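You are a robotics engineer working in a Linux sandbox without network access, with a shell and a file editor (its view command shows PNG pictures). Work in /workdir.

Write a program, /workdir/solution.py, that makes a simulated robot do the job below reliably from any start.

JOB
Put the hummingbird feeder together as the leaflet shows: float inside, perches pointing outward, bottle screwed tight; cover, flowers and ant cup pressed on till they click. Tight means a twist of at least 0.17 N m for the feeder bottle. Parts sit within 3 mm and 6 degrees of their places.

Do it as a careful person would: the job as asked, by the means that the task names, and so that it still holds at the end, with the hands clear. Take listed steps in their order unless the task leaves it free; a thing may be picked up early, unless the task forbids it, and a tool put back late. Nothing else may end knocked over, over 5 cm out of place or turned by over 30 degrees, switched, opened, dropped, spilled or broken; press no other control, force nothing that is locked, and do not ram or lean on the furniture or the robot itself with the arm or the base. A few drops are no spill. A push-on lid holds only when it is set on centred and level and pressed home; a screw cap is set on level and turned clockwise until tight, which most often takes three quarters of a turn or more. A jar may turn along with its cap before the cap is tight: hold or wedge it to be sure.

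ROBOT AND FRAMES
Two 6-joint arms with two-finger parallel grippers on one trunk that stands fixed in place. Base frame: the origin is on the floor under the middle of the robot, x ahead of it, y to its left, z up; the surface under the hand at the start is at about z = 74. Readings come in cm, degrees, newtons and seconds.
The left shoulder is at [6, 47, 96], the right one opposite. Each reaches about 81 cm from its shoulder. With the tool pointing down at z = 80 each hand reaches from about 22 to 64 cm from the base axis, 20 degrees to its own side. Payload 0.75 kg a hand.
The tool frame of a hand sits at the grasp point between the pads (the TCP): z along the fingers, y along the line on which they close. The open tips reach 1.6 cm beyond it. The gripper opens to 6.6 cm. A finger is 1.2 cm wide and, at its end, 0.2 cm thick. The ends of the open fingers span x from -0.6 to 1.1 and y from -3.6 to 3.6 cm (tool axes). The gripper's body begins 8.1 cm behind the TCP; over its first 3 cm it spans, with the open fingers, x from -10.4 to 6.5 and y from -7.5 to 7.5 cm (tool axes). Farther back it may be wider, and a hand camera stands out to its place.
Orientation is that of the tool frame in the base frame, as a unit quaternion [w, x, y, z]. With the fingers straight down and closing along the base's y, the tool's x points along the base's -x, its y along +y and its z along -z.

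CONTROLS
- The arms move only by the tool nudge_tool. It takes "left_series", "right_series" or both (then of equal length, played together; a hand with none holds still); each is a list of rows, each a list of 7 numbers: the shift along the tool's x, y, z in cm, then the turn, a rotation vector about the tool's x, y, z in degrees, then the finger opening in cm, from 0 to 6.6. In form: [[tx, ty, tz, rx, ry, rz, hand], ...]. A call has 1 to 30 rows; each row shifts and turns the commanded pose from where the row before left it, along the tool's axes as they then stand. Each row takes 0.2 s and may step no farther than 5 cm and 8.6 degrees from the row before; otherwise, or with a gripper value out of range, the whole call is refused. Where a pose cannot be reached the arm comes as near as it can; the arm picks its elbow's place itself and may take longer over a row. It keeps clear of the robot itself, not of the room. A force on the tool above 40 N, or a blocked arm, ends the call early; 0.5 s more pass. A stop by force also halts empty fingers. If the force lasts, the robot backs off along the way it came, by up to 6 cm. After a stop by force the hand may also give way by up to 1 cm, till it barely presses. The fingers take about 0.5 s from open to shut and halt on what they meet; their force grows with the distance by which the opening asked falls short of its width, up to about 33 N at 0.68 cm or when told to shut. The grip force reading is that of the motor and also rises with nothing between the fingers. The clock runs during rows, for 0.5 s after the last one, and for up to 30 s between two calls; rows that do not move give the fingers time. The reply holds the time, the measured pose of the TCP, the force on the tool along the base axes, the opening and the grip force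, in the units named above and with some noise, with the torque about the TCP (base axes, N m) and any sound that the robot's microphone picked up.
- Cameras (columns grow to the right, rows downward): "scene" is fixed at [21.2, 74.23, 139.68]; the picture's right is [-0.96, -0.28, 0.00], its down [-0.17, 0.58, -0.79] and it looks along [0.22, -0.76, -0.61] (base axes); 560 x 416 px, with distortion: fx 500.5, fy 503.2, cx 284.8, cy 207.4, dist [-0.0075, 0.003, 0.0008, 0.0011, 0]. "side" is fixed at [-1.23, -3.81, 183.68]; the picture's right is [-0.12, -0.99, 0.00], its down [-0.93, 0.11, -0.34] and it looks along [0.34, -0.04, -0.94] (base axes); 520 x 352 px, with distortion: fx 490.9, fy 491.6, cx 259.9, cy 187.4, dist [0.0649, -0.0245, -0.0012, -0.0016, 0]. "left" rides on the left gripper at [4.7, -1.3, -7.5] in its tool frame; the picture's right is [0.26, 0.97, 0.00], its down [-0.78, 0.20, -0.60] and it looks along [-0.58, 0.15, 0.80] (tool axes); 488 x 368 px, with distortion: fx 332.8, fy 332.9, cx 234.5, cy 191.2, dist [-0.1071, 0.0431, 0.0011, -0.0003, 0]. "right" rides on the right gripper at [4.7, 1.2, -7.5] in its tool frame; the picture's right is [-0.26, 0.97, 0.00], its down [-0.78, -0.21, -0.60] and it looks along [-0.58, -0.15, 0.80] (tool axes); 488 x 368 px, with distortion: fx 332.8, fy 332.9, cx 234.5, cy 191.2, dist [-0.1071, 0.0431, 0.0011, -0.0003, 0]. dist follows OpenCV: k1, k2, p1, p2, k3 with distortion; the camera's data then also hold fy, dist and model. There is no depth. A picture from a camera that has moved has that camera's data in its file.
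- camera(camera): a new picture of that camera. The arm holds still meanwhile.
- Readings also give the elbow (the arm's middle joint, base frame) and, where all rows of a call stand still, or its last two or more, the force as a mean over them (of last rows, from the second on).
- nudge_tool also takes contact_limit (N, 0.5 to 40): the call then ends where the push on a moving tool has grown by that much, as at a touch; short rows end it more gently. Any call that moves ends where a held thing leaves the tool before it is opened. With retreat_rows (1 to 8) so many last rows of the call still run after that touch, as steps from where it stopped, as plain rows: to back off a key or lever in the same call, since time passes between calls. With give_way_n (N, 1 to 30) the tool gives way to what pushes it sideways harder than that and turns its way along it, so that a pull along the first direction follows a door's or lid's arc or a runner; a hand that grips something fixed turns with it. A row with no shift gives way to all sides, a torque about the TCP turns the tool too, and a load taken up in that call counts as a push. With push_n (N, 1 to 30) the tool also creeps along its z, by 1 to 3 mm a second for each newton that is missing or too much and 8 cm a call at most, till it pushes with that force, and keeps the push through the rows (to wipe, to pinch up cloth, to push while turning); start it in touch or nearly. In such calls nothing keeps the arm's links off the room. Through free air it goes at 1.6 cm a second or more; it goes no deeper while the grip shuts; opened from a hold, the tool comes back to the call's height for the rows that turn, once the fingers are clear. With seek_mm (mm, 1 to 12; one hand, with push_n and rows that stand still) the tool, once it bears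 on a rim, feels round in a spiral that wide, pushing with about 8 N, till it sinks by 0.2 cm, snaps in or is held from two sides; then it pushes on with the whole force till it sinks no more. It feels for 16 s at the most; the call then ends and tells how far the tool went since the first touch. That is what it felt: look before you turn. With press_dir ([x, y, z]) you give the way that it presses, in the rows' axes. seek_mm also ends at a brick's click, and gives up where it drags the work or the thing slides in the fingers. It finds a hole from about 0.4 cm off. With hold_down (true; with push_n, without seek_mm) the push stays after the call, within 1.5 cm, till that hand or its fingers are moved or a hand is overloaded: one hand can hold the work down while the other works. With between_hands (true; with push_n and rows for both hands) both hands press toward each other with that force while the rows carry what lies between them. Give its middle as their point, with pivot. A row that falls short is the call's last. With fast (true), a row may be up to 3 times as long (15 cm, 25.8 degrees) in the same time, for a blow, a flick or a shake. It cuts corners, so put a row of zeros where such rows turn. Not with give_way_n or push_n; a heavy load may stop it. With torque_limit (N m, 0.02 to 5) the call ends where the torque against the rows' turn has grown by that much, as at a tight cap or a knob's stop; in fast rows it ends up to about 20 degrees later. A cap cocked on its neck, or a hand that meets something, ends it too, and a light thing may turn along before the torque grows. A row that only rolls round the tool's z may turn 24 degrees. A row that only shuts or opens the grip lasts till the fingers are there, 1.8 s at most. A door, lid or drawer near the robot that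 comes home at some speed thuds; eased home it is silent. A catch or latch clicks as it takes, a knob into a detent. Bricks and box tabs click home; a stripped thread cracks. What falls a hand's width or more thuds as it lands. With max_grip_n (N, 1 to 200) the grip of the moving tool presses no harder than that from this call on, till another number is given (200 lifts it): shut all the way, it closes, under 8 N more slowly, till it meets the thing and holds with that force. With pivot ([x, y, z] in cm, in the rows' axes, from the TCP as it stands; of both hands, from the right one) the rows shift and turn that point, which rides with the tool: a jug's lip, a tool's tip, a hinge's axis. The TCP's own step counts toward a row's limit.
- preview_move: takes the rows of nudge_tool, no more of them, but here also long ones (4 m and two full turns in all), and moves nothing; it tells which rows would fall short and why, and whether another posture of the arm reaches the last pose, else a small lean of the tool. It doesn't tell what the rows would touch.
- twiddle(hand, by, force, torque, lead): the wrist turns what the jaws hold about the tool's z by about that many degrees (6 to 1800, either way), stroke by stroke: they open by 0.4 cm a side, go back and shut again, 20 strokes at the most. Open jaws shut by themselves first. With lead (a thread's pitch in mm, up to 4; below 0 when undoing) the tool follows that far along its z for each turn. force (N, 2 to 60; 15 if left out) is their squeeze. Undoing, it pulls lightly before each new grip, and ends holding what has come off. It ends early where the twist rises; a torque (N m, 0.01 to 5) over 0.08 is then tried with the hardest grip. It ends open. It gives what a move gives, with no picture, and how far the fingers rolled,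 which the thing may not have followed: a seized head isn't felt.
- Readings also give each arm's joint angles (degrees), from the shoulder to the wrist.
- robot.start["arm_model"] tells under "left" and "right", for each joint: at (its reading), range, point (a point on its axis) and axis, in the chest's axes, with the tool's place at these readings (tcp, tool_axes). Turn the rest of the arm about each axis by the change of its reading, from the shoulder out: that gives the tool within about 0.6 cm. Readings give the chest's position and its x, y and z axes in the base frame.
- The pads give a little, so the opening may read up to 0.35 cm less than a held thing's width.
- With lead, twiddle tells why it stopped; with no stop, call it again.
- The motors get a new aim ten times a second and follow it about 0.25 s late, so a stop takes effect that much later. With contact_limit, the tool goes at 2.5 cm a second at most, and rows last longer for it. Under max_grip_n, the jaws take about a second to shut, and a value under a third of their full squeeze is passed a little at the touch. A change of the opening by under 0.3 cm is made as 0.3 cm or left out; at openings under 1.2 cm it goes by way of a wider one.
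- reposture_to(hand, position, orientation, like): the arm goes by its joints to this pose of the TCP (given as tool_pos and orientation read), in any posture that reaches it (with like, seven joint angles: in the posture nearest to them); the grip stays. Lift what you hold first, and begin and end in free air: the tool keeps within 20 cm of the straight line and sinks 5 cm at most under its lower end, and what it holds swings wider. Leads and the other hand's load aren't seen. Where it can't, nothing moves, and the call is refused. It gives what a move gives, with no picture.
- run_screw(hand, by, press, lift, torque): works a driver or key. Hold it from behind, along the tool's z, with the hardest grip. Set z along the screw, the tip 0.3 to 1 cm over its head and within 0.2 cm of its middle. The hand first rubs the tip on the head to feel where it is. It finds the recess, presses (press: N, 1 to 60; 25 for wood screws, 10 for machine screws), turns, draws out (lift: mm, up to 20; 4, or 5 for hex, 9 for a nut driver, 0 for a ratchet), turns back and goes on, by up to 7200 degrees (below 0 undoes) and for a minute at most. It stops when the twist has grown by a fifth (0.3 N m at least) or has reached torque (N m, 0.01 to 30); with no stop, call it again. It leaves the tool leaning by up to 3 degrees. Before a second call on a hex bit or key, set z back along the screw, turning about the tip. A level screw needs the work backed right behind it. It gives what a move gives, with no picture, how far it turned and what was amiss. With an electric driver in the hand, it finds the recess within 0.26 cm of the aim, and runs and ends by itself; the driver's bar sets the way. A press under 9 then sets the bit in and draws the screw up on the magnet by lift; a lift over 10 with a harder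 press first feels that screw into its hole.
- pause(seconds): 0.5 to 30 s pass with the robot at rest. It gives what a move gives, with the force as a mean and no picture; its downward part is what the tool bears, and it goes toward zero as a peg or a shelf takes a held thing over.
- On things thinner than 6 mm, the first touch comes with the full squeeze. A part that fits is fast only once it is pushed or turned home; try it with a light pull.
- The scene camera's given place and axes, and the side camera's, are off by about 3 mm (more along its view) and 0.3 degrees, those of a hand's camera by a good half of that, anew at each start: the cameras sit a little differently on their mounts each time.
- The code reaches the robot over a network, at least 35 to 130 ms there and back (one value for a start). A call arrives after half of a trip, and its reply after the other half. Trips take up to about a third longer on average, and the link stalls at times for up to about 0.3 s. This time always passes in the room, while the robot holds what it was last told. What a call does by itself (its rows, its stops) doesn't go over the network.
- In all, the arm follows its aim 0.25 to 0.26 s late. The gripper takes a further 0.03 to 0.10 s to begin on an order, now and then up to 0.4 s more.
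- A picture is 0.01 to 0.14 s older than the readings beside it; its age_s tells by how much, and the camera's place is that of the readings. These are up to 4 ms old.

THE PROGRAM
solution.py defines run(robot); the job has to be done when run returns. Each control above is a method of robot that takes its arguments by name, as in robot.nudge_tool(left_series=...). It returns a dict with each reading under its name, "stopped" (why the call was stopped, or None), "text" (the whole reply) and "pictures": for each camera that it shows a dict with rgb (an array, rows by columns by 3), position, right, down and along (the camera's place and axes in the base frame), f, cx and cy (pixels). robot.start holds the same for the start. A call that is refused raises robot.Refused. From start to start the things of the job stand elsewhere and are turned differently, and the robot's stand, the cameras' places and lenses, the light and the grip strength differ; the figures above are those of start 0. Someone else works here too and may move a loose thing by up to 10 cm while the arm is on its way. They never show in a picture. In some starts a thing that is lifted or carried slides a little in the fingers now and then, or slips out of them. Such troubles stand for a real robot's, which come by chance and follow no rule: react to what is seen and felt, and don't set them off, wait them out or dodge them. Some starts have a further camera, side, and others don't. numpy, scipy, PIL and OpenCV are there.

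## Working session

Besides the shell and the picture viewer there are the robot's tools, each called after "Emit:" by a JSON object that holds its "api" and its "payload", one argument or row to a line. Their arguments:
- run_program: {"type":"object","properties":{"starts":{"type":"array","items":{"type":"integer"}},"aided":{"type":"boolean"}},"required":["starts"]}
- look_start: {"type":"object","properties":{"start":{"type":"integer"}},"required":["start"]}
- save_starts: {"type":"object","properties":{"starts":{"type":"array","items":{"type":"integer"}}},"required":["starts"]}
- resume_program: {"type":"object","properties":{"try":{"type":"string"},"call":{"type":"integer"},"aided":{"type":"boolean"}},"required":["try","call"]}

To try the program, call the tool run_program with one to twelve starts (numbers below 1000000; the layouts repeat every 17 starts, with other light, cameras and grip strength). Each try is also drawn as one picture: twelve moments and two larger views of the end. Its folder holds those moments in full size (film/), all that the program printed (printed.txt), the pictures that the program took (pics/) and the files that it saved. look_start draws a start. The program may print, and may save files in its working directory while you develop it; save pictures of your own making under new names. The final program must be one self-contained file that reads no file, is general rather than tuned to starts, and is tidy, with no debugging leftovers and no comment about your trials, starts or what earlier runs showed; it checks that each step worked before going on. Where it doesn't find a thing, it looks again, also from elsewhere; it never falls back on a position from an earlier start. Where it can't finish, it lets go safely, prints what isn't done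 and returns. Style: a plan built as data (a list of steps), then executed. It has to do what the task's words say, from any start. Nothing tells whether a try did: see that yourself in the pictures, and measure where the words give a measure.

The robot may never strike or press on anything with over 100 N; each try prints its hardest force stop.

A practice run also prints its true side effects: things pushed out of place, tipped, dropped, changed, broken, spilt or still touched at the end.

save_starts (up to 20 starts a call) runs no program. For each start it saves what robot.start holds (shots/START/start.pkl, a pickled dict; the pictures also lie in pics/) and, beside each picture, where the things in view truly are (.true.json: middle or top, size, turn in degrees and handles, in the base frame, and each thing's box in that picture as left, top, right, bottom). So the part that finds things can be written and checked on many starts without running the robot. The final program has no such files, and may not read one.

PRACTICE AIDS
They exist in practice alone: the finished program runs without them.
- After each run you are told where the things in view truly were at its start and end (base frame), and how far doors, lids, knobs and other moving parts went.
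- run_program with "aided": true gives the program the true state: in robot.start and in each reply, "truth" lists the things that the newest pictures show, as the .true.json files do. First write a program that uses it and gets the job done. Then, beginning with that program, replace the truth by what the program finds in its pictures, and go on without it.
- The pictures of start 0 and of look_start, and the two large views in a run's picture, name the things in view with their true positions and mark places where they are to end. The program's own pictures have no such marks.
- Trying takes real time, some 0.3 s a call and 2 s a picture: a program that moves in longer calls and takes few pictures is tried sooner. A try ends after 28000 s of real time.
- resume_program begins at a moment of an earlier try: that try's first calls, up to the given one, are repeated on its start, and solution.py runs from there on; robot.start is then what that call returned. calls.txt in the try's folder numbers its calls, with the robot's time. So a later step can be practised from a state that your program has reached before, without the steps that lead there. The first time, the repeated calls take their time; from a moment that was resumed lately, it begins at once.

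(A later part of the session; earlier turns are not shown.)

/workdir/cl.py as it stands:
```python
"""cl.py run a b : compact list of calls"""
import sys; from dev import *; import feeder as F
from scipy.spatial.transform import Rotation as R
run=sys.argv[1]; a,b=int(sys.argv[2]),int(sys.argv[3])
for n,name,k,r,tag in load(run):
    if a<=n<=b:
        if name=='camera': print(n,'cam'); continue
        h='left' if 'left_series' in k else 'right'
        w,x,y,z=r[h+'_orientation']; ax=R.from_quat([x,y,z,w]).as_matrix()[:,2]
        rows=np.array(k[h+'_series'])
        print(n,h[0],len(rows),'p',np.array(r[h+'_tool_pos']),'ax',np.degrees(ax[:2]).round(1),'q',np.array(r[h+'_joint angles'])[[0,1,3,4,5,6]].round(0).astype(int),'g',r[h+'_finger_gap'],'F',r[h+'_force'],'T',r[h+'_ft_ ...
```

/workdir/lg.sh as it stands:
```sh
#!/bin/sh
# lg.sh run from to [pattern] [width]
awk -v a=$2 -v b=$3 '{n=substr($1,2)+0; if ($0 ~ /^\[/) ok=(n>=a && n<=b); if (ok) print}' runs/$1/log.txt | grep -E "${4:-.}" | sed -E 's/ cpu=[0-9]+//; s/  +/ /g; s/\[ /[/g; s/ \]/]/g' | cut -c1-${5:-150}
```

Emit:
{"api": "run_program", "payload": {
  "starts": [199,200,201,202,203,204,205,206,207,208,209,210],
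  "aided": true
}}

```text
start 199: the program ran to its end; ended at 1147 s after 851 calls; force stops 0; side effects: none; picture: runs/049_start199/film.png
truly, at the start (base frame, cm): feeder base middle [50.4, 1.0, 75.3], turned 21.0 degrees; feeder float middle [37.9, 20.1, 74.9], turned -156.0 degrees; feeder perch middle [36.0, -3.9, 74.5], turned 97.0 degrees; feeder perch middle [75.8, -27.9, 74.5], turned -8.0 degrees; feeder perch middle [37.0, -40.4, 74.5], turned -144.0 degrees; feeder perch middle [37.2, -15.3, 74.5], turned 7.0 degrees; feeder cover middle [43.8, 41.5, 75.5], turned 44.0 degrees; feeder flower middle [51.4, 27.9, 75.2], turned 165.0 degrees; feeder flower middle [54.7, 16.9, 75.2], turned -77.0 degrees; feeder flower middle [60.5, 41.6, 75.2], turned 127.0 degrees; feeder flower middle [52.9, 21.6, 75.2], turned -24.0 degrees; feeder bottle middle [49.5, -42.4, 76.6], turned 159.0 degrees; ant cup middle [53.1, -29.4, 75.9], turned 95.0 degrees; flower block middle [58.5, 29.0, 74.8], turned -90.0 degrees; perch block middle [43.5, -23.0, 74.9], turned -90.0 degrees; bottle block middle [57.5, -16.0, 74.9], turned -90.0 degrees
truly, at the end (base frame, cm): feeder base middle [39.3, 9.0, 75.3], turned 57.0 degrees; feeder float middle [39.3, 9.0, 75.3], turned 178.0 degrees; feeder perch middle [34.4, 1.6, 75.8], turned -125.0 degrees; feeder perch middle [46.8, 4.2, 75.8], turned -33.0 degrees; feeder perch middle [31.8, 13.9, 75.8], turned 150.0 degrees; feeder perch middle [44.1, 16.6, 75.8], turned 61.0 degrees; feeder cover middle [39.3, 9.0, 77.5], turned 147.0 degrees; feeder flower middle [37.0, 5.4, 77.5], turned -69.0 degrees; feeder flower middle [41.7, 12.7, 77.5], turned 94.0 degrees; feeder flower middle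 [42.9, 6.7, 77.5], turned -177.0 degrees; feeder flower middle [35.8, 11.3, 77.5], turned -34.0 degrees; feeder bottle middle [39.3, 9.0, 83.5], turned 93.0 degrees; ant cup middle [39.3, 9.0, 90.8], turned -95.0 degrees; perch block middle [43.5, -23.0, 74.9], turned -90.0 degrees
done

start 200: the program ran to its end; ended at 936 s after 687 calls; force stops 1, the hardest at 40 N; side effects: none; picture: runs/049_start200/film.png
truly, at the start (base frame, cm): feeder base middle [29.9, 0.7, 75.3], turned 114.0 degrees; feeder float middle [45.3, 10.7, 74.9], turned -96.0 degrees; feeder perch middle [40.7, -38.8, 74.5], turned 24.0 degrees; feeder perch middle [22.5, -24.1, 74.5], turned -88.0 degrees; feeder perch middle [23.0, -36.9, 74.5], turned 3.0 degrees; feeder perch middle [43.7, -30.2, 74.5], turned 171.0 degrees; feeder cover middle [32.9, 24.1, 75.5], turned 172.0 degrees; feeder flower middle [27.1, 45.8, 75.2], turned -110.0 degrees; feeder flower middle [21.9, 21.3, 75.2], turned 124.0 degrees; feeder flower middle [41.2, 41.8, 75.2], turned 88.0 degrees; feeder flower middle [46.1, 5.0, 75.2], turned 46.0 degrees; feeder bottle middle [46.4, -4.7, 76.6], turned -152.0 degrees; ant cup middle [62.2, -26.1, 75.9], turned 89.0 degrees; bottle block middle [42.5, -16.0, 74.9], turned -90.0 degrees; perch block middle [28.5, -23.0, 74.9], turned -90.0 degrees; flower block middle [43.5, 29.0, 74.8], turned -90.0 degrees
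truly, at the end (base frame, cm): feeder base middle [30.4, 1.2, 75.3], turned 95.0 degrees; feeder float middle [30.3, 1.2, 75.3], turned -122.0 degrees; feeder perch middle [29.6, 10.1, 75.8], turned 95.0 degrees; feeder perch middle [21.5, 0.4, 75.8], turned -175.0 degrees; feeder perch middle [31.2, -7.7, 75.8], turned -86.0 degrees; feeder perch middle [39.3, 2.0, 75.8], turned 4.0 degrees; feeder cover middle [30.4, 1.2, 77.5], turned 95.0 degrees; feeder flower middle [26.1, 0.8, 77.5], turned -50.0 degrees; feeder flower middle [30.8, -3.1, 77.5], turned 5.0 degrees; feeder flower middle [34.7, 1.6, 77.5], turned 5.0 degrees; feeder flower middle [30.1, 5.4, 77.5], turned -31.0 degrees; feeder bottle middle [30.4, 1.2, 83.5], turned 137.0 degrees; ant cup middle [30.4, 1.2, 90.8], turned 33.0 degrees; flower block middle [43.5, 29.0, 74.8], turned -90.0 degrees; perch block middle [28.5, -23.0, 74.9], turned -90.0 degrees
done

start 201: the program ran to its end; ended at 900 s after 634 calls; force stops 0; side effects: none; picture: runs/049_start201/film.png
truly, at the start (base frame, cm): feeder base middle [38.1, 4.7, 75.3], turned 4.0 degrees; feeder float middle [38.4, 20.0, 74.9], turned 52.0 degrees; feeder perch middle [51.8, -22.3, 74.5], turned 165.0 degrees; feeder perch middle [30.8, -38.3, 74.5], turned -131.0 degrees; feeder perch middle [51.0, -30.1, 74.5], turned -54.0 degrees; feeder perch middle [43.7, -23.4, 74.5], turned -105.0 degrees; feeder cover middle [29.1, 33.4, 75.5], turned 53.0 degrees; feeder flower middle [30.2, 46.7, 75.2], turned 158.0 degrees; feeder flower middle [24.1, 9.3, 75.2], turned 73.0 degrees; feeder flower middle [44.9, 19.3, 75.2], turned 53.0 degrees; feeder flower middle [55.8, 46.3, 75.2], turned 178.0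 degrees; feeder bottle middle [41.1, -11.0, 80.3], turned -83.0 degrees; ant cup middle [36.5, -23.9, 75.9], turned -102.0 degrees; perch block middle [28.5, -18.0, 74.9], turned -90.0 degrees; bottle block middle [41.1, -11.0, 74.9], turned -83.0 degrees; feeder leaflet middle [61.9, 9.0, 87.3], turned -90.0 degrees
truly, at the end (base frame, cm): feeder base middle [38.3, 5.0, 75.3], turned 1.0 degrees; feeder float middle [38.3, 5.0, 75.3], turned 150.0 degrees; feeder perch middle [29.4, 4.8, 75.8], turned -179.0 degrees; feeder perch middle [47.3, 5.2, 75.8], turned 2.0 degrees; feeder perch middle [38.1, 13.9, 75.8], turned 91.0 degrees; feeder perch middle [38.6, -3.9, 75.8], turned -88.0 degrees; feeder cover middle [38.3, 5.0, 77.5], turned 91.0 degrees; feeder flower middle [42.6, 5.1, 77.5], turned -179.0 degrees; feeder flower middle [38.2, 9.3, 77.5], turned -179.0 degrees; feeder flower middle [34.0, 4.9, 77.5], turned -107.0 degrees; feeder flower middle [38.4, 0.8, 77.5], turned 127.0 degrees; feeder bottle middle [38.3, 5.0, 83.5], turned -152.0 degrees; ant cup middle [38.3, 5.0, 90.8], turned 48.0 degrees; flower block middle [43.5, 34.0, 74.8], turned -90.0 degrees
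done

start 202: the program ran to its end; ended at 1021 s after 707 calls; force stops 0; side effects: none; picture: runs/049_start202/film.png
truly, at the start (base frame, cm): feeder base middle [40.0, 9.9, 75.3], turned -92.0 degrees; feeder float middle [55.0, 37.5, 74.9], turned 56.0 degrees; feeder perch middle [25.6, 10.2, 74.5], turned -161.0 degrees; feeder perch middle [23.3, -38.2, 74.5], turned -147.0 degrees; feeder perch middle [28.3, -30.5, 74.5], turned 90.0 degrees; feeder perch middle [21.7, -26.1, 74.5], turned -3.0 degrees; feeder cover middle [32.9, 48.1, 75.5], turned -95.0 degrees; feeder flower middle [49.3, 43.9, 75.2], turned -26.0 degrees; feeder flower middle [33.5, 36.7, 75.2], turned 129.0 degrees; feeder flower middle [48.7, 30.7, 75.2], turned 123.0 degrees; feeder flower middle [29.0, 32.4, 75.2], turned 91.0 degrees; feeder bottle middle [25.9, 22.7, 76.6], turned -98.0 degrees; ant cup middle [52.6, -19.4, 75.9], turned 58.0 degrees; bottle block middle [42.5, -11.0, 74.9], turned -90.0 degrees; perch block middle [28.5, -18.0, 74.9], turned -90.0 degrees; flower block middle [43.5, 34.0, 74.8], turned -90.0 degrees
truly, at the end (base frame, cm): feeder base middle [47.2, -33.1, 75.3], turned 167.0 degrees; feeder perch middle [55.9, -35.1, 75.8], turned -13.0 degrees; feeder perch middle [45.2, -41.8, 75.8], turned -103.0 degrees; feeder perch middle [38.5, -31.1, 75.8], turned 167.0 degrees; feeder perch middle [49.2, -24.4, 75.8], turned 77.0 degrees; feeder cover middle [47.2, -33.1, 77.5], turned 166.0 degrees; feeder flower middle [48.2, -28.9, 77.5], turned -169.0 degrees; feeder flower middle [46.2, -37.4, 77.5], turned -85.0 degrees; feeder flower middle [51.4, -34.2, 77.5], turned -121.0 degrees; feeder flower middle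 [43.0, -32.0, 77.5], turned 94.0 degrees; feeder bottle middle [47.2, -33.1, 83.5], turned -48.0 degrees; ant cup middle [47.2, -33.1, 90.8], turned -136.0 degrees; flower block middle [43.5, 34.0, 74.8], turned -90.0 degrees
done

start 203: the program ran to its end; ended at 1034 s after 736 calls; force stops 0; side effects: none; picture: runs/049_start203/film.png
truly, at the start (base frame, cm): feeder base middle [29.7, 13.5, 75.3], turned 13.0 degrees; feeder float middle [21.9, 28.3, 74.9], turned 21.0 degrees; feeder perch middle [34.2, -2.6, 75.1], turned 177.0 degrees; feeder perch middle [52.1, -23.1, 74.5], turned 10.0 degrees; feeder perch middle [21.7, -7.2, 74.5], turned -25.0 degrees; feeder perch middle [56.6, -12.1, 74.5], turned -144.0 degrees; feeder cover middle [28.5, 42.0, 75.5], turned -90.0 degrees; feeder flower middle [30.3, 52.0, 75.2], turned 146.0 degrees; feeder flower middle [33.4, 32.6, 75.2], turned -161.0 degrees; feeder flower middle [35.4, 27.6, 75.2], turned -12.0 degrees; feeder flower middle [44.5, 27.4, 75.2], turned 68.0 degrees; feeder bottle middle [27.8, -32.8, 76.6], turned 59.0 degrees; ant cup middle [40.6, -16.4, 75.9], turned -3.0 degrees; flower block middle [43.5, 39.0, 74.8], turned -90.0 degrees; feeder leaflet middle [59.5, 19.7, 87.3], turned -88.0 degrees; perch block middle [28.5, -13.0, 74.9], turned -90.0 degrees
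truly, at the end (base frame, cm): feeder base middle [47.5, -37.4, 75.3], turned 28.0 degrees; feeder float middle [47.5, -37.4, 75.3], turned 68.0 degrees; feeder perch middle [55.4, -33.2, 75.8], turned 27.0 degrees; feeder perch middle [39.6, -41.5, 75.8], turned -153.0 degrees; feeder perch middle [51.7, -45.3, 75.8], turned -62.0 degrees; feeder perch middle [43.4, -29.5, 75.8], turned 117.0 degrees; feeder cover middle [47.5, -37.4, 77.5], turned 118.0 degrees; feeder flower middle [45.4, -33.6, 77.5], turned 154.0 degrees; feeder flower middle [49.6, -41.2, 77.5], turned -26.0 degrees; feeder flower middle [43.8, -39.4, 77.5], turned 27.0 degrees; feeder flower middle [51.4, -35.4, 77.5], turned 45.0 degrees; feeder bottle middle [47.5, -37.4, 83.5], turned -5.0 degrees; ant cup middle [47.5, -37.4, 90.8], turned -123.0 degrees; flower block middle [43.5, 39.0, 74.8], turned -90.0 degrees
done

start 204: the program ran to its end; ended at 1020 s after 676 calls; force stops 0; side effects: none; picture: runs/049_start204/film.png
truly, at the start (base frame, cm): feeder base middle [45.8, -6.9, 75.3], turned -83.0 degrees; feeder float middle [41.9, 9.2, 74.9], turned 128.0 degrees; feeder perch middle [31.2, -39.0, 74.5], turned -101.0 degrees; feeder perch middle [37.9, -20.2, 74.5], turned 6.0 degrees; feeder perch middle [50.9, -55.8, 74.5], turned -142.0 degrees; feeder perch middle [32.6, -3.4, 74.5], turned 55.0 degrees; feeder cover middle [41.9, 23.2, 75.5], turned 104.0 degrees; feeder flower middle [48.9, 35.3, 75.2], turned 138.0 degrees; feeder flower middle [59.0, 25.7, 75.2], turned 126.0 degrees; feeder flower middle [30.3, 4.8, 75.2], turned 102.0 degrees; feeder flower middle [33.2, 12.2, 75.2], turned -74.0 degrees; feeder bottle middle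 [54.4, -22.3, 80.3], turned -103.0 degrees; ant cup middle [56.1, -32.6, 75.9], turned 24.0 degrees; flower block middle [53.5, 19.0, 74.8], turned -90.0 degrees; perch block middle [38.5, -33.0, 74.9], turned -90.0 degrees; bottle block middle [54.4, -22.3, 74.9], turned -103.0 degrees
truly, at the end (base frame, cm): feeder base middle [36.1, 9.7, 75.3], turned 132.0 degrees; feeder perch middle [30.1, 16.4, 75.8], turned 131.0 degrees; feeder perch middle [42.7, 15.8, 75.8], turned 42.0 degrees; feeder perch middle [42.1, 3.2, 75.8], turned -48.0 degrees; feeder perch middle [29.6, 3.8, 75.8], turned -138.0 degrees; feeder cover middle [36.1, 9.7, 77.5], turned 41.0 degrees; feeder flower middle [38.9, 6.4, 77.5], turned -138.0 degrees; feeder flower middle [39.3, 12.5, 77.5], turned -139.0 degrees; feeder flower middle [33.3, 12.9, 77.5], turned -121.0 degrees; feeder flower middle [32.8, 7.0, 77.5], turned 95.0 degrees; feeder bottle middle [36.1, 9.7, 83.5], turned -8.0 degrees; ant cup middle [36.1, 9.7, 90.8], turned 127.0 degrees; perch block middle [38.5, -33.0, 74.9], turned -90.0 degrees
done

start 205: the program ran to its end; ended at 1009 s after 782 calls; force stops 0; side effects: none; picture: runs/049_start205/film.png
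truly, at the start (base frame, cm): feeder base middle [44.1, 11.1, 75.3], turned -143.0 degrees; feeder float middle [28.2, 27.6, 74.9], turned 3.0 degrees; feeder perch middle [39.3, -3.4, 74.5], turned 109.0 degrees; feeder perch middle [31.0, -28.9, 74.5], turned -120.0 degrees; feeder perch middle [37.9, -27.2, 74.5], turned 90.0 degrees; feeder perch middle [26.7, -7.1, 74.5], turned 126.0 degrees; feeder cover middle [35.6, 40.7, 75.5], turned 52.0 degrees; feeder flower middle [49.1, 27.0, 75.2], turned 31.0 degrees; feeder flower middle [59.2, 45.8, 75.2], turned -112.0 degrees; feeder flower middle [38.0, 27.4, 75.2], turned 26.0 degrees; feeder flower middle [41.2, 53.0, 75.2], turned -92.0 degrees; feeder bottle middle [54.2, -16.3, 76.6], turned 53.0 degrees; ant cup middle [41.9, -13.6, 75.9], turned -2.0 degrees; flower block middle [48.5, 39.0, 74.8], turned -90.0 degrees; perch block middle [33.5, -13.0, 74.9], turned -90.0 degrees; bottle block middle [47.5, -6.0, 74.9], turned -90.0 degrees
truly, at the end (base frame, cm): feeder base middle [31.6, 7.0, 75.3], turned 165.0 degrees; feeder float middle [31.6, 7.0, 75.3], turned -37.0 degrees; feeder perch middle [33.9, 15.7, 75.8], turned 76.0 degrees; feeder perch middle [23.0, 9.4, 75.8], turned 165.0 degrees; feeder perch middle [29.2, -1.6, 75.8], turned -105.0 degrees; feeder perch middle [40.2, 4.7, 75.8], turned -15.0 degrees; feeder cover middle [31.6, 7.0, 77.5], turned 74.0 degrees; feeder flower middle [35.7, 5.8, 77.5], turned -105.0 degrees; feeder flower middle [32.7, 11.1, 77.5], turned -88.0 degrees; feeder flower middle [27.4, 8.1, 77.5], turned -87.0 degrees; feeder flower middle [30.4, 2.8, 77.5], turned -124.0 degrees; feeder bottle middle [31.6, 7.0, 83.5], turned -9.0 degrees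; ant cup middle [31.6, 7.0, 90.8], turned -75.0 degrees; flower block middle [48.5, 39.0, 74.8], turned -90.0 degrees
done

start 206: the program ran to its end; ended at 826 s after 623 calls; force stops 0; side effects: none; picture: runs/049_start206/film.png
truly, at the start (base frame, cm): feeder base middle [37.4, 5.3, 75.3], turned -41.0 degrees; feeder float middle [26.9, 22.0, 74.9], turned 103.0 degrees; feeder perch middle [40.2, -13.2, 74.5], turned 153.0 degrees; feeder perch middle [26.5, -42.9, 74.5], turned -131.0 degrees; feeder perch middle [25.3, -23.2, 74.5], turned -164.0 degrees; feeder perch middle [25.5, -16.7, 74.5], turned -143.0 degrees; feeder cover middle [35.4, 36.1, 75.5], turned 20.0 degrees; feeder flower middle [59.1, 37.5, 75.2], turned -178.0 degrees; feeder flower middle [57.1, 33.1, 75.2], turned 2.0 degrees; feeder flower middle [37.0, 49.0, 75.2], turned -70.0 degrees; feeder flower middle [37.4, 22.8, 75.2], turned 157.0 degrees; feeder bottle middle [56.5, -25.8, 76.6], turned 93.0 degrees; ant cup middle [42.2, -25.0, 75.9], turned -108.0 degrees; perch block middle [33.5, -23.0, 74.9], turned -90.0 degrees; bottle block middle [47.5, -16.0, 74.9], turned -90.0 degrees; flower block middle [48.5, 29.0, 74.8], turned -90.0 degrees
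truly, at the end (base frame, cm): feeder base middle [30.3, 0.7, 75.3], turned -95.0 degrees; feeder float middle [30.3, 0.7, 75.3], turned -3.0 degrees; feeder perch middle [29.6, -8.2, 75.8], turned -95.0 degrees; feeder perch middle [31.0, 9.6, 75.8], turned 85.0 degrees; feeder perch middle [39.2, 0.0, 75.8], turned -5.0 degrees; feeder perch middle [21.4, 1.4, 75.8], turned 175.0 degrees; feeder cover middle [30.3, 0.7, 77.5], turned -5.0 degrees; feeder flower middle [30.6, 5.0, 77.5], turned 157.0 degrees; feeder flower middle [26.0, 1.0, 77.5], turned -77.0 degrees; feeder flower middle [29.9, -3.6, 77.5], turned -94.0 degrees; feeder flower middle [34.6, 0.3, 77.5], turned -113.0 degrees; feeder bottle middle [30.3, 0.7, 83.5], turned 30.0 degrees; ant cup middle [30.3, 0.7, 90.8], turned -29.0 degrees; perch block middle [33.5, -23.0, 74.9], turned -90.0 degrees; flower block middle [48.5, 29.0, 74.8], turned -90.0 degrees
done

start 207: the program ran to its end; ended at 924 s after 680 calls; force stops 0; side effects: none; picture: runs/049_start207/film.png
truly, at the start (base frame, cm): feeder base middle [27.8, 12.6, 75.3], turned 1.0 degrees; feeder float middle [29.3, 37.2, 74.9], turned 129.0 degrees; feeder perch middle [21.7, -19.2, 74.5], turned -53.0 degrees; feeder perch middle [55.5, -17.0, 74.5], turned -7.0 degrees; feeder perch middle [46.9, -27.9, 74.5], turned -38.0 degrees; feeder perch middle [39.5, -28.6, 74.5], turned -76.0 degrees; feeder cover middle [28.5, 48.8, 75.5], turned 169.0 degrees; feeder flower middle [45.6, 24.6, 75.2], turned -152.0 degrees; feeder flower middle [37.1, 34.9, 75.2], turned -82.0 degrees; feeder flower middle [22.1, 24.1, 75.2], turned 88.0 degrees; feeder flower middle [36.0, 24.7, 75.2], turned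 11.0 degrees; feeder bottle middle [42.1, -7.7, 80.3], turned -118.0 degrees; ant cup middle [44.5, -17.7, 75.9], turned 115.0 degrees; bottle block middle [42.1, -7.7, 74.9], turned -118.0 degrees; perch block middle [28.5, -13.0, 74.9], turned -90.0 degrees; flower block middle [43.5, 39.0, 74.8], turned -90.0 degrees
truly, at the end (base frame, cm): feeder base middle [32.6, 10.5, 75.3], turned -7.0 degrees; feeder float middle [32.6, 10.5, 75.3], turned 122.0 degrees; feeder perch middle [41.4, 9.4, 75.8], turned -7.0 degrees; feeder perch middle [23.7, 11.6, 75.8], turned 173.0 degrees; feeder perch middle [33.7, 19.4, 75.8], turned 83.0 degrees; feeder perch middle [31.4, 1.7, 75.8], turned -99.0 degrees; feeder cover middle [32.6, 10.5, 77.5], turned 173.0 degrees; feeder flower middle [28.3, 11.0, 77.5], turned -115.0 degrees; feeder flower middle [33.0, 14.8, 77.5], turned 137.0 degrees; feeder flower middle [36.8, 9.9, 77.5], turned -98.0 degrees; feeder flower middle [32.1, 6.2, 77.5], turned -62.0 degrees; feeder bottle middle [32.6, 10.5, 83.5], turned -162.0 degrees; ant cup middle [32.6, 10.5, 90.8], turned -18.0 degrees; flower block middle [43.5, 39.0, 74.8], turned -90.0 degrees
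done

start 208: the program ran to its end; ended at 1177 s after 908 calls; force stops 0; side effects: none; picture: runs/049_start208/film.png
truly, at the start (base frame, cm): feeder base middle [43.7, -3.5, 75.3], turned 88.0 degrees; feeder float middle [49.0, 10.8, 74.9], turned -24.0 degrees; feeder perch middle [27.0, 6.6, 74.5], turned -105.0 degrees; feeder perch middle [40.4, -45.3, 74.5], turned 2.0 degrees; feeder perch middle [28.8, -11.8, 74.5], turned 159.0 degrees; feeder perch middle [24.8, -20.8, 74.5], turned 104.0 degrees; feeder cover middle [33.2, 29.7, 75.5], turned -89.0 degrees; feeder flower middle [35.9, 19.2, 75.2], turned 115.0 degrees; feeder flower middle [48.3, 43.5, 75.2], turned 45.0 degrees; feeder flower middle [54.2, 28.2, 75.2], turned -95.0 degrees; feeder flower middle [53.8, 18.9, 75.2], turned -3.0 degrees; feeder bottle middle [43.6, -19.0, 80.3], turned -65.0 degrees; ant cup middle [41.2, -33.1, 75.9], turned 3.0 degrees; perch block middle [33.5, -28.0, 74.9], turned -90.0 degrees; bottle block middle [43.6, -19.0, 74.9], turned -65.0 degrees; feeder leaflet middle [66.7, -2.6, 87.3], turned -91.0 degrees
truly, at the end (base frame, cm): feeder base middle [37.7, 3.6, 75.3], turned 86.0 degrees; feeder float middle [37.7, 3.6, 75.3], turned -88.0 degrees; feeder perch middle [38.3, 12.6, 75.8], turned 86.0 degrees; feeder perch middle [37.1, -5.3, 75.8], turned -94.0 degrees; feeder perch middle [28.8, 4.2, 75.8], turned 177.0 degrees; feeder perch middle [46.6, 3.1, 75.8], turned -3.0 degrees; feeder cover middle [37.7, 3.6, 77.5], turned -3.0 degrees; feeder flower middle [37.9, 8.0, 77.5], turned 104.0 degrees; feeder flower middle [37.5, -0.7, 77.5], turned -21.0 degrees; feeder flower middle [33.4, 3.8, 77.5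], turned -76.0 degrees; feeder flower middle [42.1, 3.4, 77.5], turned -22.0 degrees; feeder bottle middle [37.7, 3.6, 83.5], turned 166.0 degrees; ant cup middle [37.7, 3.6, 90.8], turned -34.0 degrees; perch block middle [33.5, -28.0, 74.9], turned -90.0 degrees
done

start 209: the program ran to its end; ended at 948 s after 648 calls; force stops 0; side effects: none; picture: runs/049_start209/film.png
truly, at the start (base frame, cm): feeder base middle [52.9, 8.3, 75.3], turned -172.0 degrees; feeder float middle [41.6, 22.5, 74.9], turned -140.0 degrees; feeder perch middle [64.0, -17.1, 74.5], turned 114.0 degrees; feeder perch middle [57.1, -21.2, 74.5], turned 124.0 degrees; feeder perch middle [38.3, 0.5, 74.5], turned 70.0 degrees; feeder perch middle [47.6, -35.5, 74.5], turned -55.0 degrees; feeder cover middle [44.6, 41.2, 75.5], turned 76.0 degrees; feeder flower middle [35.1, 12.9, 75.2], turned 157.0 degrees; feeder flower middle [59.1, 22.1, 75.2], turned -22.0 degrees; feeder flower middle [63.9, 41.1, 75.2], turned 82.0 degrees; feeder flower middle [49.4, 25.3, 75.2], turned 13.0 degrees; feeder bottle middle [58.4, -9.1, 80.3], turned -84.0 degrees; ant cup middle [57.8, -34.9, 75.9], turned -175.0 degrees; perch block middle [43.5, -18.0, 74.9], turned -90.0 degrees; bottle block middle [58.4, -9.1, 74.9], turned -84.0 degrees; flower block middle [58.5, 34.0, 74.8], turned -90.0 degrees
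truly, at the end (base frame, cm): feeder base middle [56.3, 55.1, 75.3], turned 175.0 degrees; feeder float middle [56.4, 55.1, 75.3], turned 126.0 degrees; feeder perch middle [65.2, 54.3, 75.8], turned -5.0 degrees; feeder perch middle [55.6, 46.2, 75.8], turned -95.0 degrees; feeder perch middle [57.1, 63.9, 75.8], turned 85.0 degrees; feeder perch middle [47.4, 55.9, 75.8], turned 175.0 degrees; feeder cover middle [56.3, 55.1, 77.5], turned -3.0 degrees; feeder flower middle [60.5, 54.8, 77.5], turned -148.0 degrees; feeder flower middle [56.5, 59.5, 77.5], turned 124.0 degrees; feeder flower middle [56.0, 50.8, 77.5], turned -148.0 degrees; feeder flower middle [52.1, 55.4, 77.5], turned 68.0 degrees; feeder bottle middle [56.3, 55.1, 83.5], turned 146.0 degrees; ant cup middle [56.3, 55.1, 90.8], turned -64.0 degrees; flower block middle [58.5, 34.0, 74.8], turned -90.0 degrees
done

start 210: the program ran to its end; ended at 986 s after 754 calls; force stops 0; side effects: none; picture: runs/049_start210/film.png
truly, at the start (base frame, cm): feeder base middle [35.4, -2.6, 75.3], turned -44.0 degrees; feeder float middle [28.2, 24.0, 74.9], turned -13.0 degrees; feeder perch middle [57.5, -25.1, 74.5], turned 6.0 degrees; feeder perch middle [33.6, -45.9, 74.5], turned -98.0 degrees; feeder perch middle [26.7, -18.7, 74.5], turned 174.0 degrees; feeder perch middle [25.7, -40.5, 74.5], turned -120.0 degrees; feeder cover middle [34.7, 36.8, 75.5], turned -164.0 degrees; feeder flower middle [46.2, 37.9, 75.2], turned 45.0 degrees; feeder flower middle [37.6, 14.0, 75.2], turned -71.0 degrees; feeder flower middle [51.7, 11.7, 75.2], turned -112.0 degrees; feeder flower middle [51.8, 3.9, 75.2], turned 110.0 degrees; feeder bottle middle [62.3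, -37.2, 76.6], turned -41.0 degrees; ant cup middle [63.9, -27.1, 75.9], turned -175.0 degrees; perch block middle [33.5, -28.0, 74.9], turned -90.0 degrees; bottle block middle [47.5, -21.0, 74.9], turned -90.0 degrees; feeder leaflet middle [65.2, 1.9, 87.3], turned -90.0 degrees
truly, at the end (base frame, cm): feeder base middle [35.0, -3.0, 75.3], turned -47.0 degrees; feeder float middle [34.9, -3.0, 75.3], turned 77.0 degrees; feeder perch middle [41.0, -9.5, 75.8], turned -47.0 degrees; feeder perch middle [28.9, 3.6, 75.8], turned 133.0 degrees; feeder perch middle [28.4, -9.0, 75.8], turned -137.0 degrees; feeder perch middle [41.6, 3.1, 75.8], turned 42.0 degrees; feeder cover middle [35.0, -3.0, 77.5], turned -48.0 degrees; feeder flower middle [37.9, -6.2, 77.5], turned -48.0 degrees; feeder flower middle [32.0, 0.2, 77.5], turned -173.0 degrees; feeder flower middle [31.7, -5.9, 77.5], turned -156.0 degrees; feeder flower middle [38.2, 0.0, 77.5], turned 44.0 degrees; feeder bottle middle [35.0, -3.0, 83.5], turned 107.0 degrees; ant cup middle [35.0, -3.0, 90.8], turned -11.0 degrees; perch block middle [33.5, -28.0, 74.9], turned -90.0 degrees
done
```

```bash
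cd /workdir; grep -H PRINT runs/049_*/log.txt | cut -c1-260; grep -c SINK runs/049_*/log.txt | tr '\n' ' '; echo; grep -n "force" runs/049_start200/log.txt | cut -c1-400
```

```text
runs/049_start199/log.txt:[275 t=352 cpu=32] PRINT   the flower does not go home
runs/049_start200/log.txt:[449 t=592 cpu=51] PRINT   the right arm was stopped: stopped in row 1 (right hand): the force on the tool passed its limit at 40 N (the readings are from after the stop); the commanded pose is now the measured one
runs/049_start202/log.txt:[248 t=370 cpu=43] PRINT   the fingers missed the flower
runs/049_start199/log.txt:21 runs/049_start200/log.txt:18 runs/049_start201/log.txt:13 runs/049_start202/log.txt:13 runs/049_start203/log.txt:15 runs/049_start204/log.txt:12 runs/049_start205/log.txt:28 runs/049_start206/log.txt:12 runs/049_start207/log.txt:14 runs/049_start208/log.txt:37 runs/049_start209/log.txt:12 runs/049_start210/log.txt:22 
133:[449 t=592 cpu=51]   send right 1 {} gap 1.36 F [-1.0, -3.0, 11.9] T [0.09, 0.07, 0.05] {'stopped': 'stopped in row 1 (right hand): the force on the tool passed its limit at 40 N (the readings are from after the stop); the commanded pose is now the measured one'}
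134:[449 t=592 cpu=51] PRINT   the right arm was stopped: stopped in row 1 (right hand): the force on the tool passed its limit at 40 N (the readings are from after the stop); the commanded pose is now the measured one
```

```bash
cd /workdir && ./lg.sh 049_start200 420 520 "STEP|MOVE|PRINT|SINK|locate|measure|grip|sits" 260 | sed 's/ t=[0-9]*//'; python cl.py 049_start200 440 450 | cut -c1-330
```

```text
[420] measure_held perch 0.72/29 [0.01 0.01 -0.01 0.16 -0.22 -0.51] ERR [-0.2 0.3 0.] tilt 1/1
[420] locate feeder 0 [0. 0. -0.04 0.08 0.05 -0.] score 0.75 share 0.57 pts 45 ERR [-0.3 0.3 0.] tilt 0/0
[435] SINK 0.00 snapped 0 0.02,0.10,1.60/1,1,0 0.04,0.15,1.51/-2,-5,1 0.01,0.12,1.43/-1,-4,1 -0.00,0.13,1.42/-0,-0,3 -0.01,0.02,1.08/-2,-3,1 0.01,0.05,0.61/-0,-1,-0 0.07,0.11,0.29/-0,-1,1 0.06,0.13,0.17/0,-0,0 0.05,0.11,0.09/-0,-1,1 0.05,0.09,0.01/-3,-4,
[439] locate feeder 0 [0. 0. 0. -0. -0. -0.] score 0.86 share 0.77 pts 40 ERR [-0.3 0.2 0.] tilt 0/0
[441] locate feeder 0.8725727854674907 [-0.03 0.09 0.03 0. -0.03 -0.75] score 0.87 share 0.79 pts 150 ERR [-0.3 0.2 0.] tilt 0/0
[441] sits perch True [0. 0. 0. 0. -0. 0.] share 0.94 pts 76 ERR [-0.2 0.3 0.1] tilt 0/0
[441] STEP 12 set perch 4 in, pointing outward
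[441] MOVE next_move 11.8 perch right w 0.4 tilts 15 15 from [22.01 -23.84 74.56] up [-0.61 -0. 0.79] to [43.81 -28.85 76.03] RELAY
[443] locate perch 0.826541556193843 [0.15 -0.03 -0.07 -0.05 0.42 0.66] score 0.83 share 0.76 pts 111 ERR [-0.3 0.2 0.] tilt 38/38
[446] locate perch 0.8191586458679058 [-0.02 0.01 -0.05 -0.39 0.38 0.04] score 0.82 share 0.75 pts 213 ERR [-0.4 0.2 -0.] tilt 37/38
[449] send right 1 {} gap 1.36 F [-1.0, -3.0, 11.9] T [0.09, 0.07, 0.05] {'stopped': 'stopped in row 1 (right hand): the force on the tool passed its limit at 40 N (the readings are from after the stop); the commanded pose is now the measured one'}
[449] PRINT the right arm was stopped: stopped in row 1 (right hand): the force on the tool passed its limit at 40 N (the readings are from after the stop); the commanded pose is now the measured one
[450] MOVE next_move 16.1 perch right w 0.4 tilts 15 15 from [22.13 -23.87 74.45] up [-0.61 -0.01 0.79] to [43.81 -28.85 76.03] RELAY
[452] locate perch 0.8517548412728928 [-0.06 0.07 -0.02 -0.29 -0.17 0.17] score 0.85 share 0.83 pts 103 ERR [-0.4 0.2 -0.1] tilt 37/38
[455] locate perch 0.7581978927058247 [0.05 0. 0.02 0.01 -0.28 -0.25] score 0.76 share 0.64 pts 163 ERR [-0.4 0.2 -0.] tilt 37/38
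[459] grip right 0.36 [-1.6 0.9 8.9] 33.1
[461] measure_held perch 0.89/79 [0.09 0.19 0.07 0.24 -0. -1.08] ERR [-0.5 0.2 -0.] tilt 37/36
[463] measure_held perch 0.89/78 [0.04 0.11 -0.06 0.28 0.06 -0.38] ERR [-0.2 0.1 0.1] tilt 37/37
[471] locate perch 0.7736114006794295 [-0.57 0.01 0.02 0.12 -0.12 -8.96] score 0.77 share 0.68 pts 91 ERR [-0.5 0.1 0.1] tilt 38/38
[473] locate perch 0.8118760698650266 [0. 0.04 0.06 -0.21 0.08 0.16] score 0.81 share 0.73 pts 184 ERR [-0.5 0.1 0.2] tilt 38/38
[473] MOVE next_move 2.0 perch right w 1.3 tilts 28 10 from [43.35 -28.15 74.65] up [-0.61 -0. 0.79] to [23.32 -2.54 76.6] 
[475] locate perch 0.800667844597295 [0.01 -0.03 -0.05 0.17 1.19 -1.13] score 0.80 share 0.74 pts 118 ERR [-0.5 0.1 0.1] tilt 38/38
[478] locate perch 0.8298001529517931 [-0.02 -0.01 -0.02 0.41 0.95 -0.63] score 0.83 share 0.79 pts 252 ERR [-0.5 0.1 0.1] tilt 38/38
[480] grip right 1.3 [1.1 2.2 5.8] 33.1
[482] measure_held perch 0.97/161 [-0.02 -0.05 0.06 0.58 0.04 0.02] ERR [-0.5 0.2 0.1] tilt 37/37
[484] measure_held perch 0.98/161 [0.03 0.03 0. 0.05 -0.15 0.13] ERR [-0.4 0.1 0.] tilt 3/3
[484] locate feeder 0.8029062822392354 [-0.04 0.02 0.04 0.03 -0.02 0.62] score 0.80 share 0.69 pts 116 ERR [-0.3 0.3 0.1] tilt 0/0
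[487] measure_held perch 0.93/152 [-0.01 -0.02 0.01 -0.12 0.28 0.01] ERR [-0.4 0.2 0.1] tilt 0/1
[487] locate feeder 0 [0. 0. -0.08 -0.03 0.05 0.] score 0.95 share 0.95 pts 21 ERR [-0.3 0.3 0.] tilt 0/0
[505] SINK 0.04 snapped 0 0.06,-0.06,1.71/0,-1,1 0.02,-0.07,1.57/-0,-0,0 -0.04,-0.13,1.41/-2,-2,1 -0.03,-0.03,1.24/-1,-1,1 0.03,0.00,1.12/-0,0,1 0.00,-0.09,0.68/-0,-1,1 0.06,0.00,0.43/-0,-1,1 0.00,-0.04,0.21/-1,-2,1 -0.01,-0.11,0.06/-2,-4,4 0.01,-0.07,0.
[509] locate feeder 0.7720169014541414 [0.09 -0.17 0.05 0.08 -0.16 -1.63] score 0.77 share 0.62 pts 85 ERR [-0.2 0.1 0.1] tilt 0/0
[509] sits perch True [0. 0. 0. -0. 0. 0.] share 0.88 pts 98 ERR [-0.4 0.2 0.] tilt 0/0
[509] STEP 13 stand the feeder where the bottle can be screwed in
[509] MOVE better_site inf
[509] STEP 14 set the bottle into the neck
[509] MOVE next_move 13.0 bottle right w 5.2 tilts 8 8 from [46.63 -4.14 76.62] up [-1. 0. 0.] to [51.47 -35.96 76.6] RELAY
[511] locate bottle 0.8079010847035468 [-0.16 -0.14 0.2 -0.02 -0.08 -0.21] score 0.81 share 0.68 pts 236 ERR [-0.4 0.1 0.2] tilt 90/90
[514] locate bottle 0.821142396599382 [-0.01 0.01 0.07 -0.02 0.56 -0.18] score 0.82 share 0.68 pts 443 ERR [-0.4 0.1 0.2] tilt 90/90
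[517] grip right 5.05 [-1.3 -1.5 -0.4] 33.0
[519] measure_held bottle 0.66/211 [0.02 0. 0. 0.33 0.25 -0.07] ERR [-0.3 0.2 0.2] tilt 90/90
440 r 12 p [19.45  1.84 92.5 ] ax [  3.7 -18.6] q [ 78  49  40  -8 108   3] g 2.58 F [0.4, 1.1, -1.3] T [0.1, 0.02, 0.01]  
441 cam
442 r 15 p [ 23.35 -24.95  81.68] ax [-11.5   4.6] q [ 44  10 132  16  45 -68] g 1.28 F [1.9, 2.5, -0.9] T [-0.03, 0.07, 0.0]  
443 cam
444 r 1 p [ 24.01 -25.18  80.68] ax [-11.8   4.1] q [ 43  12 131  16  44 -71] g 1.28 F [-1.0, -0.2, 1.4] T [-0.04, 0.08, -0.01]  
445 r 3 p [ 23.27 -25.1   78.2 ] ax [-11.7   4.5] q [ 44  16 133  18  38 -74] g 1.28 F [0.4, 0.7, 1.9] T [-0.07, 0.05, 0.03]  
446 cam
447 r 3 p [ 22.78 -24.69  76.15] ax [-12.3   3.9] q [ 45  20 132  20  36 -75] g 1.36 F [-1.2, -6.7, 18.3] T [0.0, 0.22, 0.1]  
448 r 1 p [ 22.81 -24.64  76.13] ax [-12.3   4. ] q [ 45  20 132  20  35 -75] g 1.42 F [-1.3, -7.1, 27.1] T [0.08, 0.36, 0.09]  
449 r 1 p [ 22.83 -24.66  76.16] ax [-12.4   4. ] q [ 45  20 132  20  36 -75] g 1.36 F [-1.0, -3.0, 11.9] T [0.09, 0.07, 0.05]  stopped in row 1 (righ
450 r 3 p [ 23.51 -24.98  78.77] ax [-12.1   3.5] q [ 44  15 132  17  41 -72] g 1.28 F [0.3, -0.7, -2.5] T [0.06, -0.08, -0.03]  
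```

```bash
cd /workdir && ./lg.sh 049_start199 180 330 "STEP|MOVE|PRINT|SINK|locate|measure|grip|sits" 230 | sed 's/ t=[0-9]*//'; for r in 208 205; do ./lg.sh 049_start$r 100 1000 "STEP|PRINT|SINK" 95 | sed 's/ snapped//; s/ t=[0-9]*//' | awk '{ if ($2=="SINK") printf "%s ", $3; else printf "\n%s %s %s %s %s: ", $1,$4,$5,$6,$7 }' | cut -c1-220; done
```

```text
[182] locate feeder 0.9610718074823656 [0.17 -0.06 0.13 0.09 -0.06 0.39] score 0.96 share 0.94 pts 420 ERR [-0.2 -0.5 0.1] tilt 0/0
[182] STEP 4 press flower 1 on
[182] MOVE next_move 0.4 flower left w 2.48 tilts 8 7 from [54.61 16.66 75.23] up [0. -0. 1.] to [41.7 11.87 76.3] 
[184] locate flower 0.9495763258308489 [0.02 -0.03 -0.06 0.26 0.4 1.52] score 0.95 share 0.95 pts 92 ERR [-0.1 -0.3 -0.] tilt 0/0
[187] locate flower 0.9041756581786793 [-0.07 -0.06 0.05 -0.84 1.21 -0.15] score 0.90 share 0.86 pts 198 ERR [-0.1 -0.3 0.] tilt 2/0
[194] grip left 2.05 [1.7 -1.2 0.6] 29.3
[196] measure_held flower 0.30/22 [0. 0. 0. 0. 0. 0.] ERR [0.2 -0.2 -0.5] tilt 2/21
[198] measure_held flower 0.35/27 [-0.14 -0.22 0.17 1.26 1.17 0.37] ERR [0.1 -0.8 -0.4] tilt 2/20
[198] locate feeder 0.9060018726781572 [0.08 0.11 -0.01 -0.02 0.11 -0.06] score 0.91 share 0.85 pts 276 ERR [-0.2 -0.4 0.1] tilt 0/0
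[201] measure_held flower 0.32/23 [0. 0. 0. 0. -0. 0.] ERR [0.1 -0.8 -0.3] tilt 0/18
[201] locate feeder 0.9007830294842238 [0.02 -0.01 -0. 0.05 0.06 0.15] score 0.90 share 0.86 pts 247 ERR [-0.1 -0.4 0.1] tilt 0/0
[220] SINK 0.46 snapped 0 0.03,0.06,0.97/-0,1,1 -0.06,0.15,0.66/-1,2,0 -0.08,0.13,0.55/-3,4,6 -0.02,0.08,0.55/-3,3,9 0.05,0.03,0.57/-1,2,10 0.06,0.02,0.56/-1,2,11 0.06,0.01,0.56/-1,2,13 0.06,0.02,0.56/1,-0,15 0.06,0.01,0.55/
[223] measure_held flower 0.33/25 [0. 0. 0. -0. 0. 0.] ERR [0.1 -0.8 -0.5] tilt 1/21
[223] locate feeder 0.8972442204393769 [0.11 -0.11 0.03 -0.05 -0.09 -0.44] score 0.90 share 0.83 pts 271 ERR [-0.1 -0.4 0.1] tilt 0/0
[226] measure_held flower 0.33/25 [0. 0. 0. 0. -0. 0.] ERR [0.1 -0.8 -0.4] tilt 0/20
[226] locate feeder 0.900562235383664 [0.01 0.03 -0.04 0.03 0.06 -0.03] score 0.90 share 0.85 pts 253 ERR [-0.1 -0.4 0.1] tilt 0/0
[248] SINK 0.46 snapped 0 -0.07,0.01,1.30/1,0,0 -0.03,-0.04,1.15/2,0,0 -0.04,-0.02,1.04/1,-0,1 -0.06,0.03,0.76/-0,-1,1 0.01,-0.02,0.57/-1,0,-0 -0.02,-0.01,0.48/-2,3,4 -0.02,-0.03,0.48/-3,4,7 -0.02,-0.03,0.48/-2,2,9 -0.01,-0.
[251] measure_held flower 0.34/25 [0. 0. 0. 0. -0. 0.] ERR [0.1 -0.8 -0.4] tilt 1/20
[251] locate feeder 0.8981880229075622 [-0.09 -0. -0. -0.01 -0.04 0.1] score 0.90 share 0.83 pts 262 ERR [-0.2 -0.4 0.1] tilt 0/0
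[254] measure_held flower 0.33/24 [0. 0. 0. 0. -0. -0.] ERR [0.1 -0.8 -0.4] tilt 0/19
[254] locate feeder 0.9004845475387188 [0.06 -0.03 -0.01 0.03 0.08 0.02] score 0.90 share 0.86 pts 255 ERR [-0.1 -0.4 0.1] tilt 0/0
[274] SINK 0.42 snapped 0 0.14,-0.01,1.16/1,-1,1 0.09,0.03,0.99/-2,2,1 -0.01,0.10,0.76/-2,1,0 0.19,-0.07,0.57/-0,0,1 0.15,-0.06,0.47/2,-1,3 0.16,-0.06,0.47/-1,1,5 0.17,-0.06,0.47/-1,2,8 0.17,-0.07,0.46/-0,1,15 0.16,-0.08,0.4
[275] PRINT the flower does not go home
[276] grip left 2.01 [0.5 -0.1 -1.9] 29.3
[279] measure_held flower 0.31/23 [0. 0. 0. 0. 0. -0.] ERR [0.1 -0.8 -0.4] tilt 0/19
[286] locate flower 0.8452563226247436 [-0.92 0.95 0.32 39.22 55.47 1.3] score 0.85 share 0.82 pts 72 ERR [-0.1 -0.3 -0.1] tilt 68/68
[288] locate flower 0.8658612186270584 [-0.01 -0.03 -0.06 -0.74 -0.63 0.32] score 0.87 share 0.85 pts 153 ERR [-0.1 -0.4 -0.1] tilt 67/68
[288] MOVE next_move 0.1 flower left w 2.48 tilts 0 0 from [52.79 21.24 75.23] up [-0. -0. 1.] to [36.03 10.26 76.27] 
[290] locate flower 0.9652355216032271 [-0.04 0.09 -0.05 0.27 0.67 -0.97] score 0.97 share 0.97 pts 94 ERR [-0.1 -0.3 -0.] tilt 1/0
[293] locate flower 0.9518925562966827 [-0.01 0.01 0.02 0.41 0.63 0.4] score 0.95 share 0.94 pts 196 ERR [-0.1 -0.3 -0.] tilt 1/0
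[297] grip left 2.31 [-2.5 1.1 0.3] 29.3
[299] measure_held flower 0.92/79 [0.03 -0.03 0.06 -0.19 -0.24 0.05] ERR [-0.2 -0.3 -0.] tilt 1/0
[301] measure_held flower 0.90/78 [-0.02 -0. 0.08 0.05 -0.38 -0.05] ERR [-0.2 -0.2 0.1] tilt 2/3
[301] locate feeder 0.9367454759071073 [-0.06 -0.03 0.06 -0.17 0.03 -0.13] score 0.94 share 0.90 pts 316 ERR [-0.2 -0.4 0.1] tilt 0/0
[304] measure_held flower 0.90/78 [-0.04 0.02 -0. -0.03 -0.12 0.23] ERR [-0.3 -0.3 0.1] tilt 0/1
[304] locate feeder 0.8621611174195338 [-0.05 0.02 -0.02 -0.04 -0.1 -0.03] score 0.86 share 0.75 pts 295 ERR [-0.3 -0.4 0.1] tilt 0/0
[315] SINK -0.03 snapped 1 0.04,-0.03,0.71/0,0,1 0.07,-0.09,0.37/1,-0,1 0.03,0.03,0.09/-1,0,2 0.11,-0.09,0.07/-2,3,9 0.12,-0.13,0.07/-2,2,10 0.12,-0.13,0.07/-0,1,11 0.12,-0.13,0.06/-1,0,12 0.10,-0.05,-0.03/-1,2,16 0.09,-0.05
[318] STEP 5 press flower 2 on
[318] MOVE next_move 0.1 flower left w 2.48 tilts 0 0 from [51.48 27.56 75.23] up [0. 0. 1.] to [37.49 4.4 76.3] 
[320] locate flower 0.9579440542886452 [0.01 -0. -0.08 0.49 0.36 0.86] score 0.96 share 0.95 pts 87 ERR [0.1 -0.3 -0.1] tilt 1/0
[323] locate flower 0.9726785629284083 [-0.01 0.02 0.02 0.37 0.35 0.07] score 0.97 share 0.97 pts 196 ERR [0.1 -0.3 -0.] tilt 1/0
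[325] grip left 2.31 [-0.6 0.6 1.5] 29.1
[327] measure_held flower 0.95/80 [-0.01 -0.03 0.07 0.04 -0.19 -0.08] ERR [0.1 -0.4 -0.] tilt 2/1
[329] measure_held flower 0.91/77 [-0.03 0.01 0.07 0.23 -0.46 -0.17] ERR [-0.4 -0.4 0.] tilt 5/4
[329] locate feeder 0.9406071084839172 [0.07 -0.12 -0.01 0.09 -0.02 0.25] score 0.94 share 0.91 pts 305 ERR [-0.3 -0.4 0.1] tilt 0/0
0.03 
[132] stand the feeder where: 
[153] press flower 1 on: 0.81 -0.03 
[196] press flower 2 on: 0.01 
[227] press flower 3 on: -0.04 
[256] press flower 4 on: 0.03 
[294] stand the feeder where: 
[294] set perch 1 in,: 1.54 1.55 1.54 1.55 1.53 1.54 1.53 1.55 -0.02 
[413] set perch 2 in,: 1.57 1.56 1.56 1.56 1.56 1.57 1.54 1.56 0.04 
[558] set perch 3 in,: 1.51 0.01 
[632] set perch 4 in,: 0.02 
[690] stand the feeder where: 
[690] set the bottle into: -0.07 
[722] screw the bottle tight: 
[788] press the ant cup: 1.14 1.19 1.09 1.09 1.09 1.07 1.10 0.07 
[901] check the perches : 
[907] check that the catches: 
[907] take the hands away: 
0.14 
[105] press the cover on: 0.00 
[143] stand the feeder where: 
[143] press flower 1 on: 0.01 
[178] press flower 2 on: -0.16 
[213] press flower 3 on: -0.01 
[249] press flower 4 on: 0.03 
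[284] stand the feeder where: 
[302] set perch 1 in,: -0.05 
[334] set perch 2 in,: 0.07 
[366] set perch 3 in,: -0.10 
[402] set perch 4 in,: 0.01 
[454] stand the feeder where: 
[454] set the bottle into: 1.02 1.05 0.98 1.06 1.03 0.97 1.02 1.03 0.96 1.01 0.95 1.03 0.95 1.06 1.02 0.93 -0.03 
[657] screw the bottle tight: 
[722] press the ant cup: 0.15 
[772] check the perches : 
[781] check that the catches: 
[781] take the hands away: 
```

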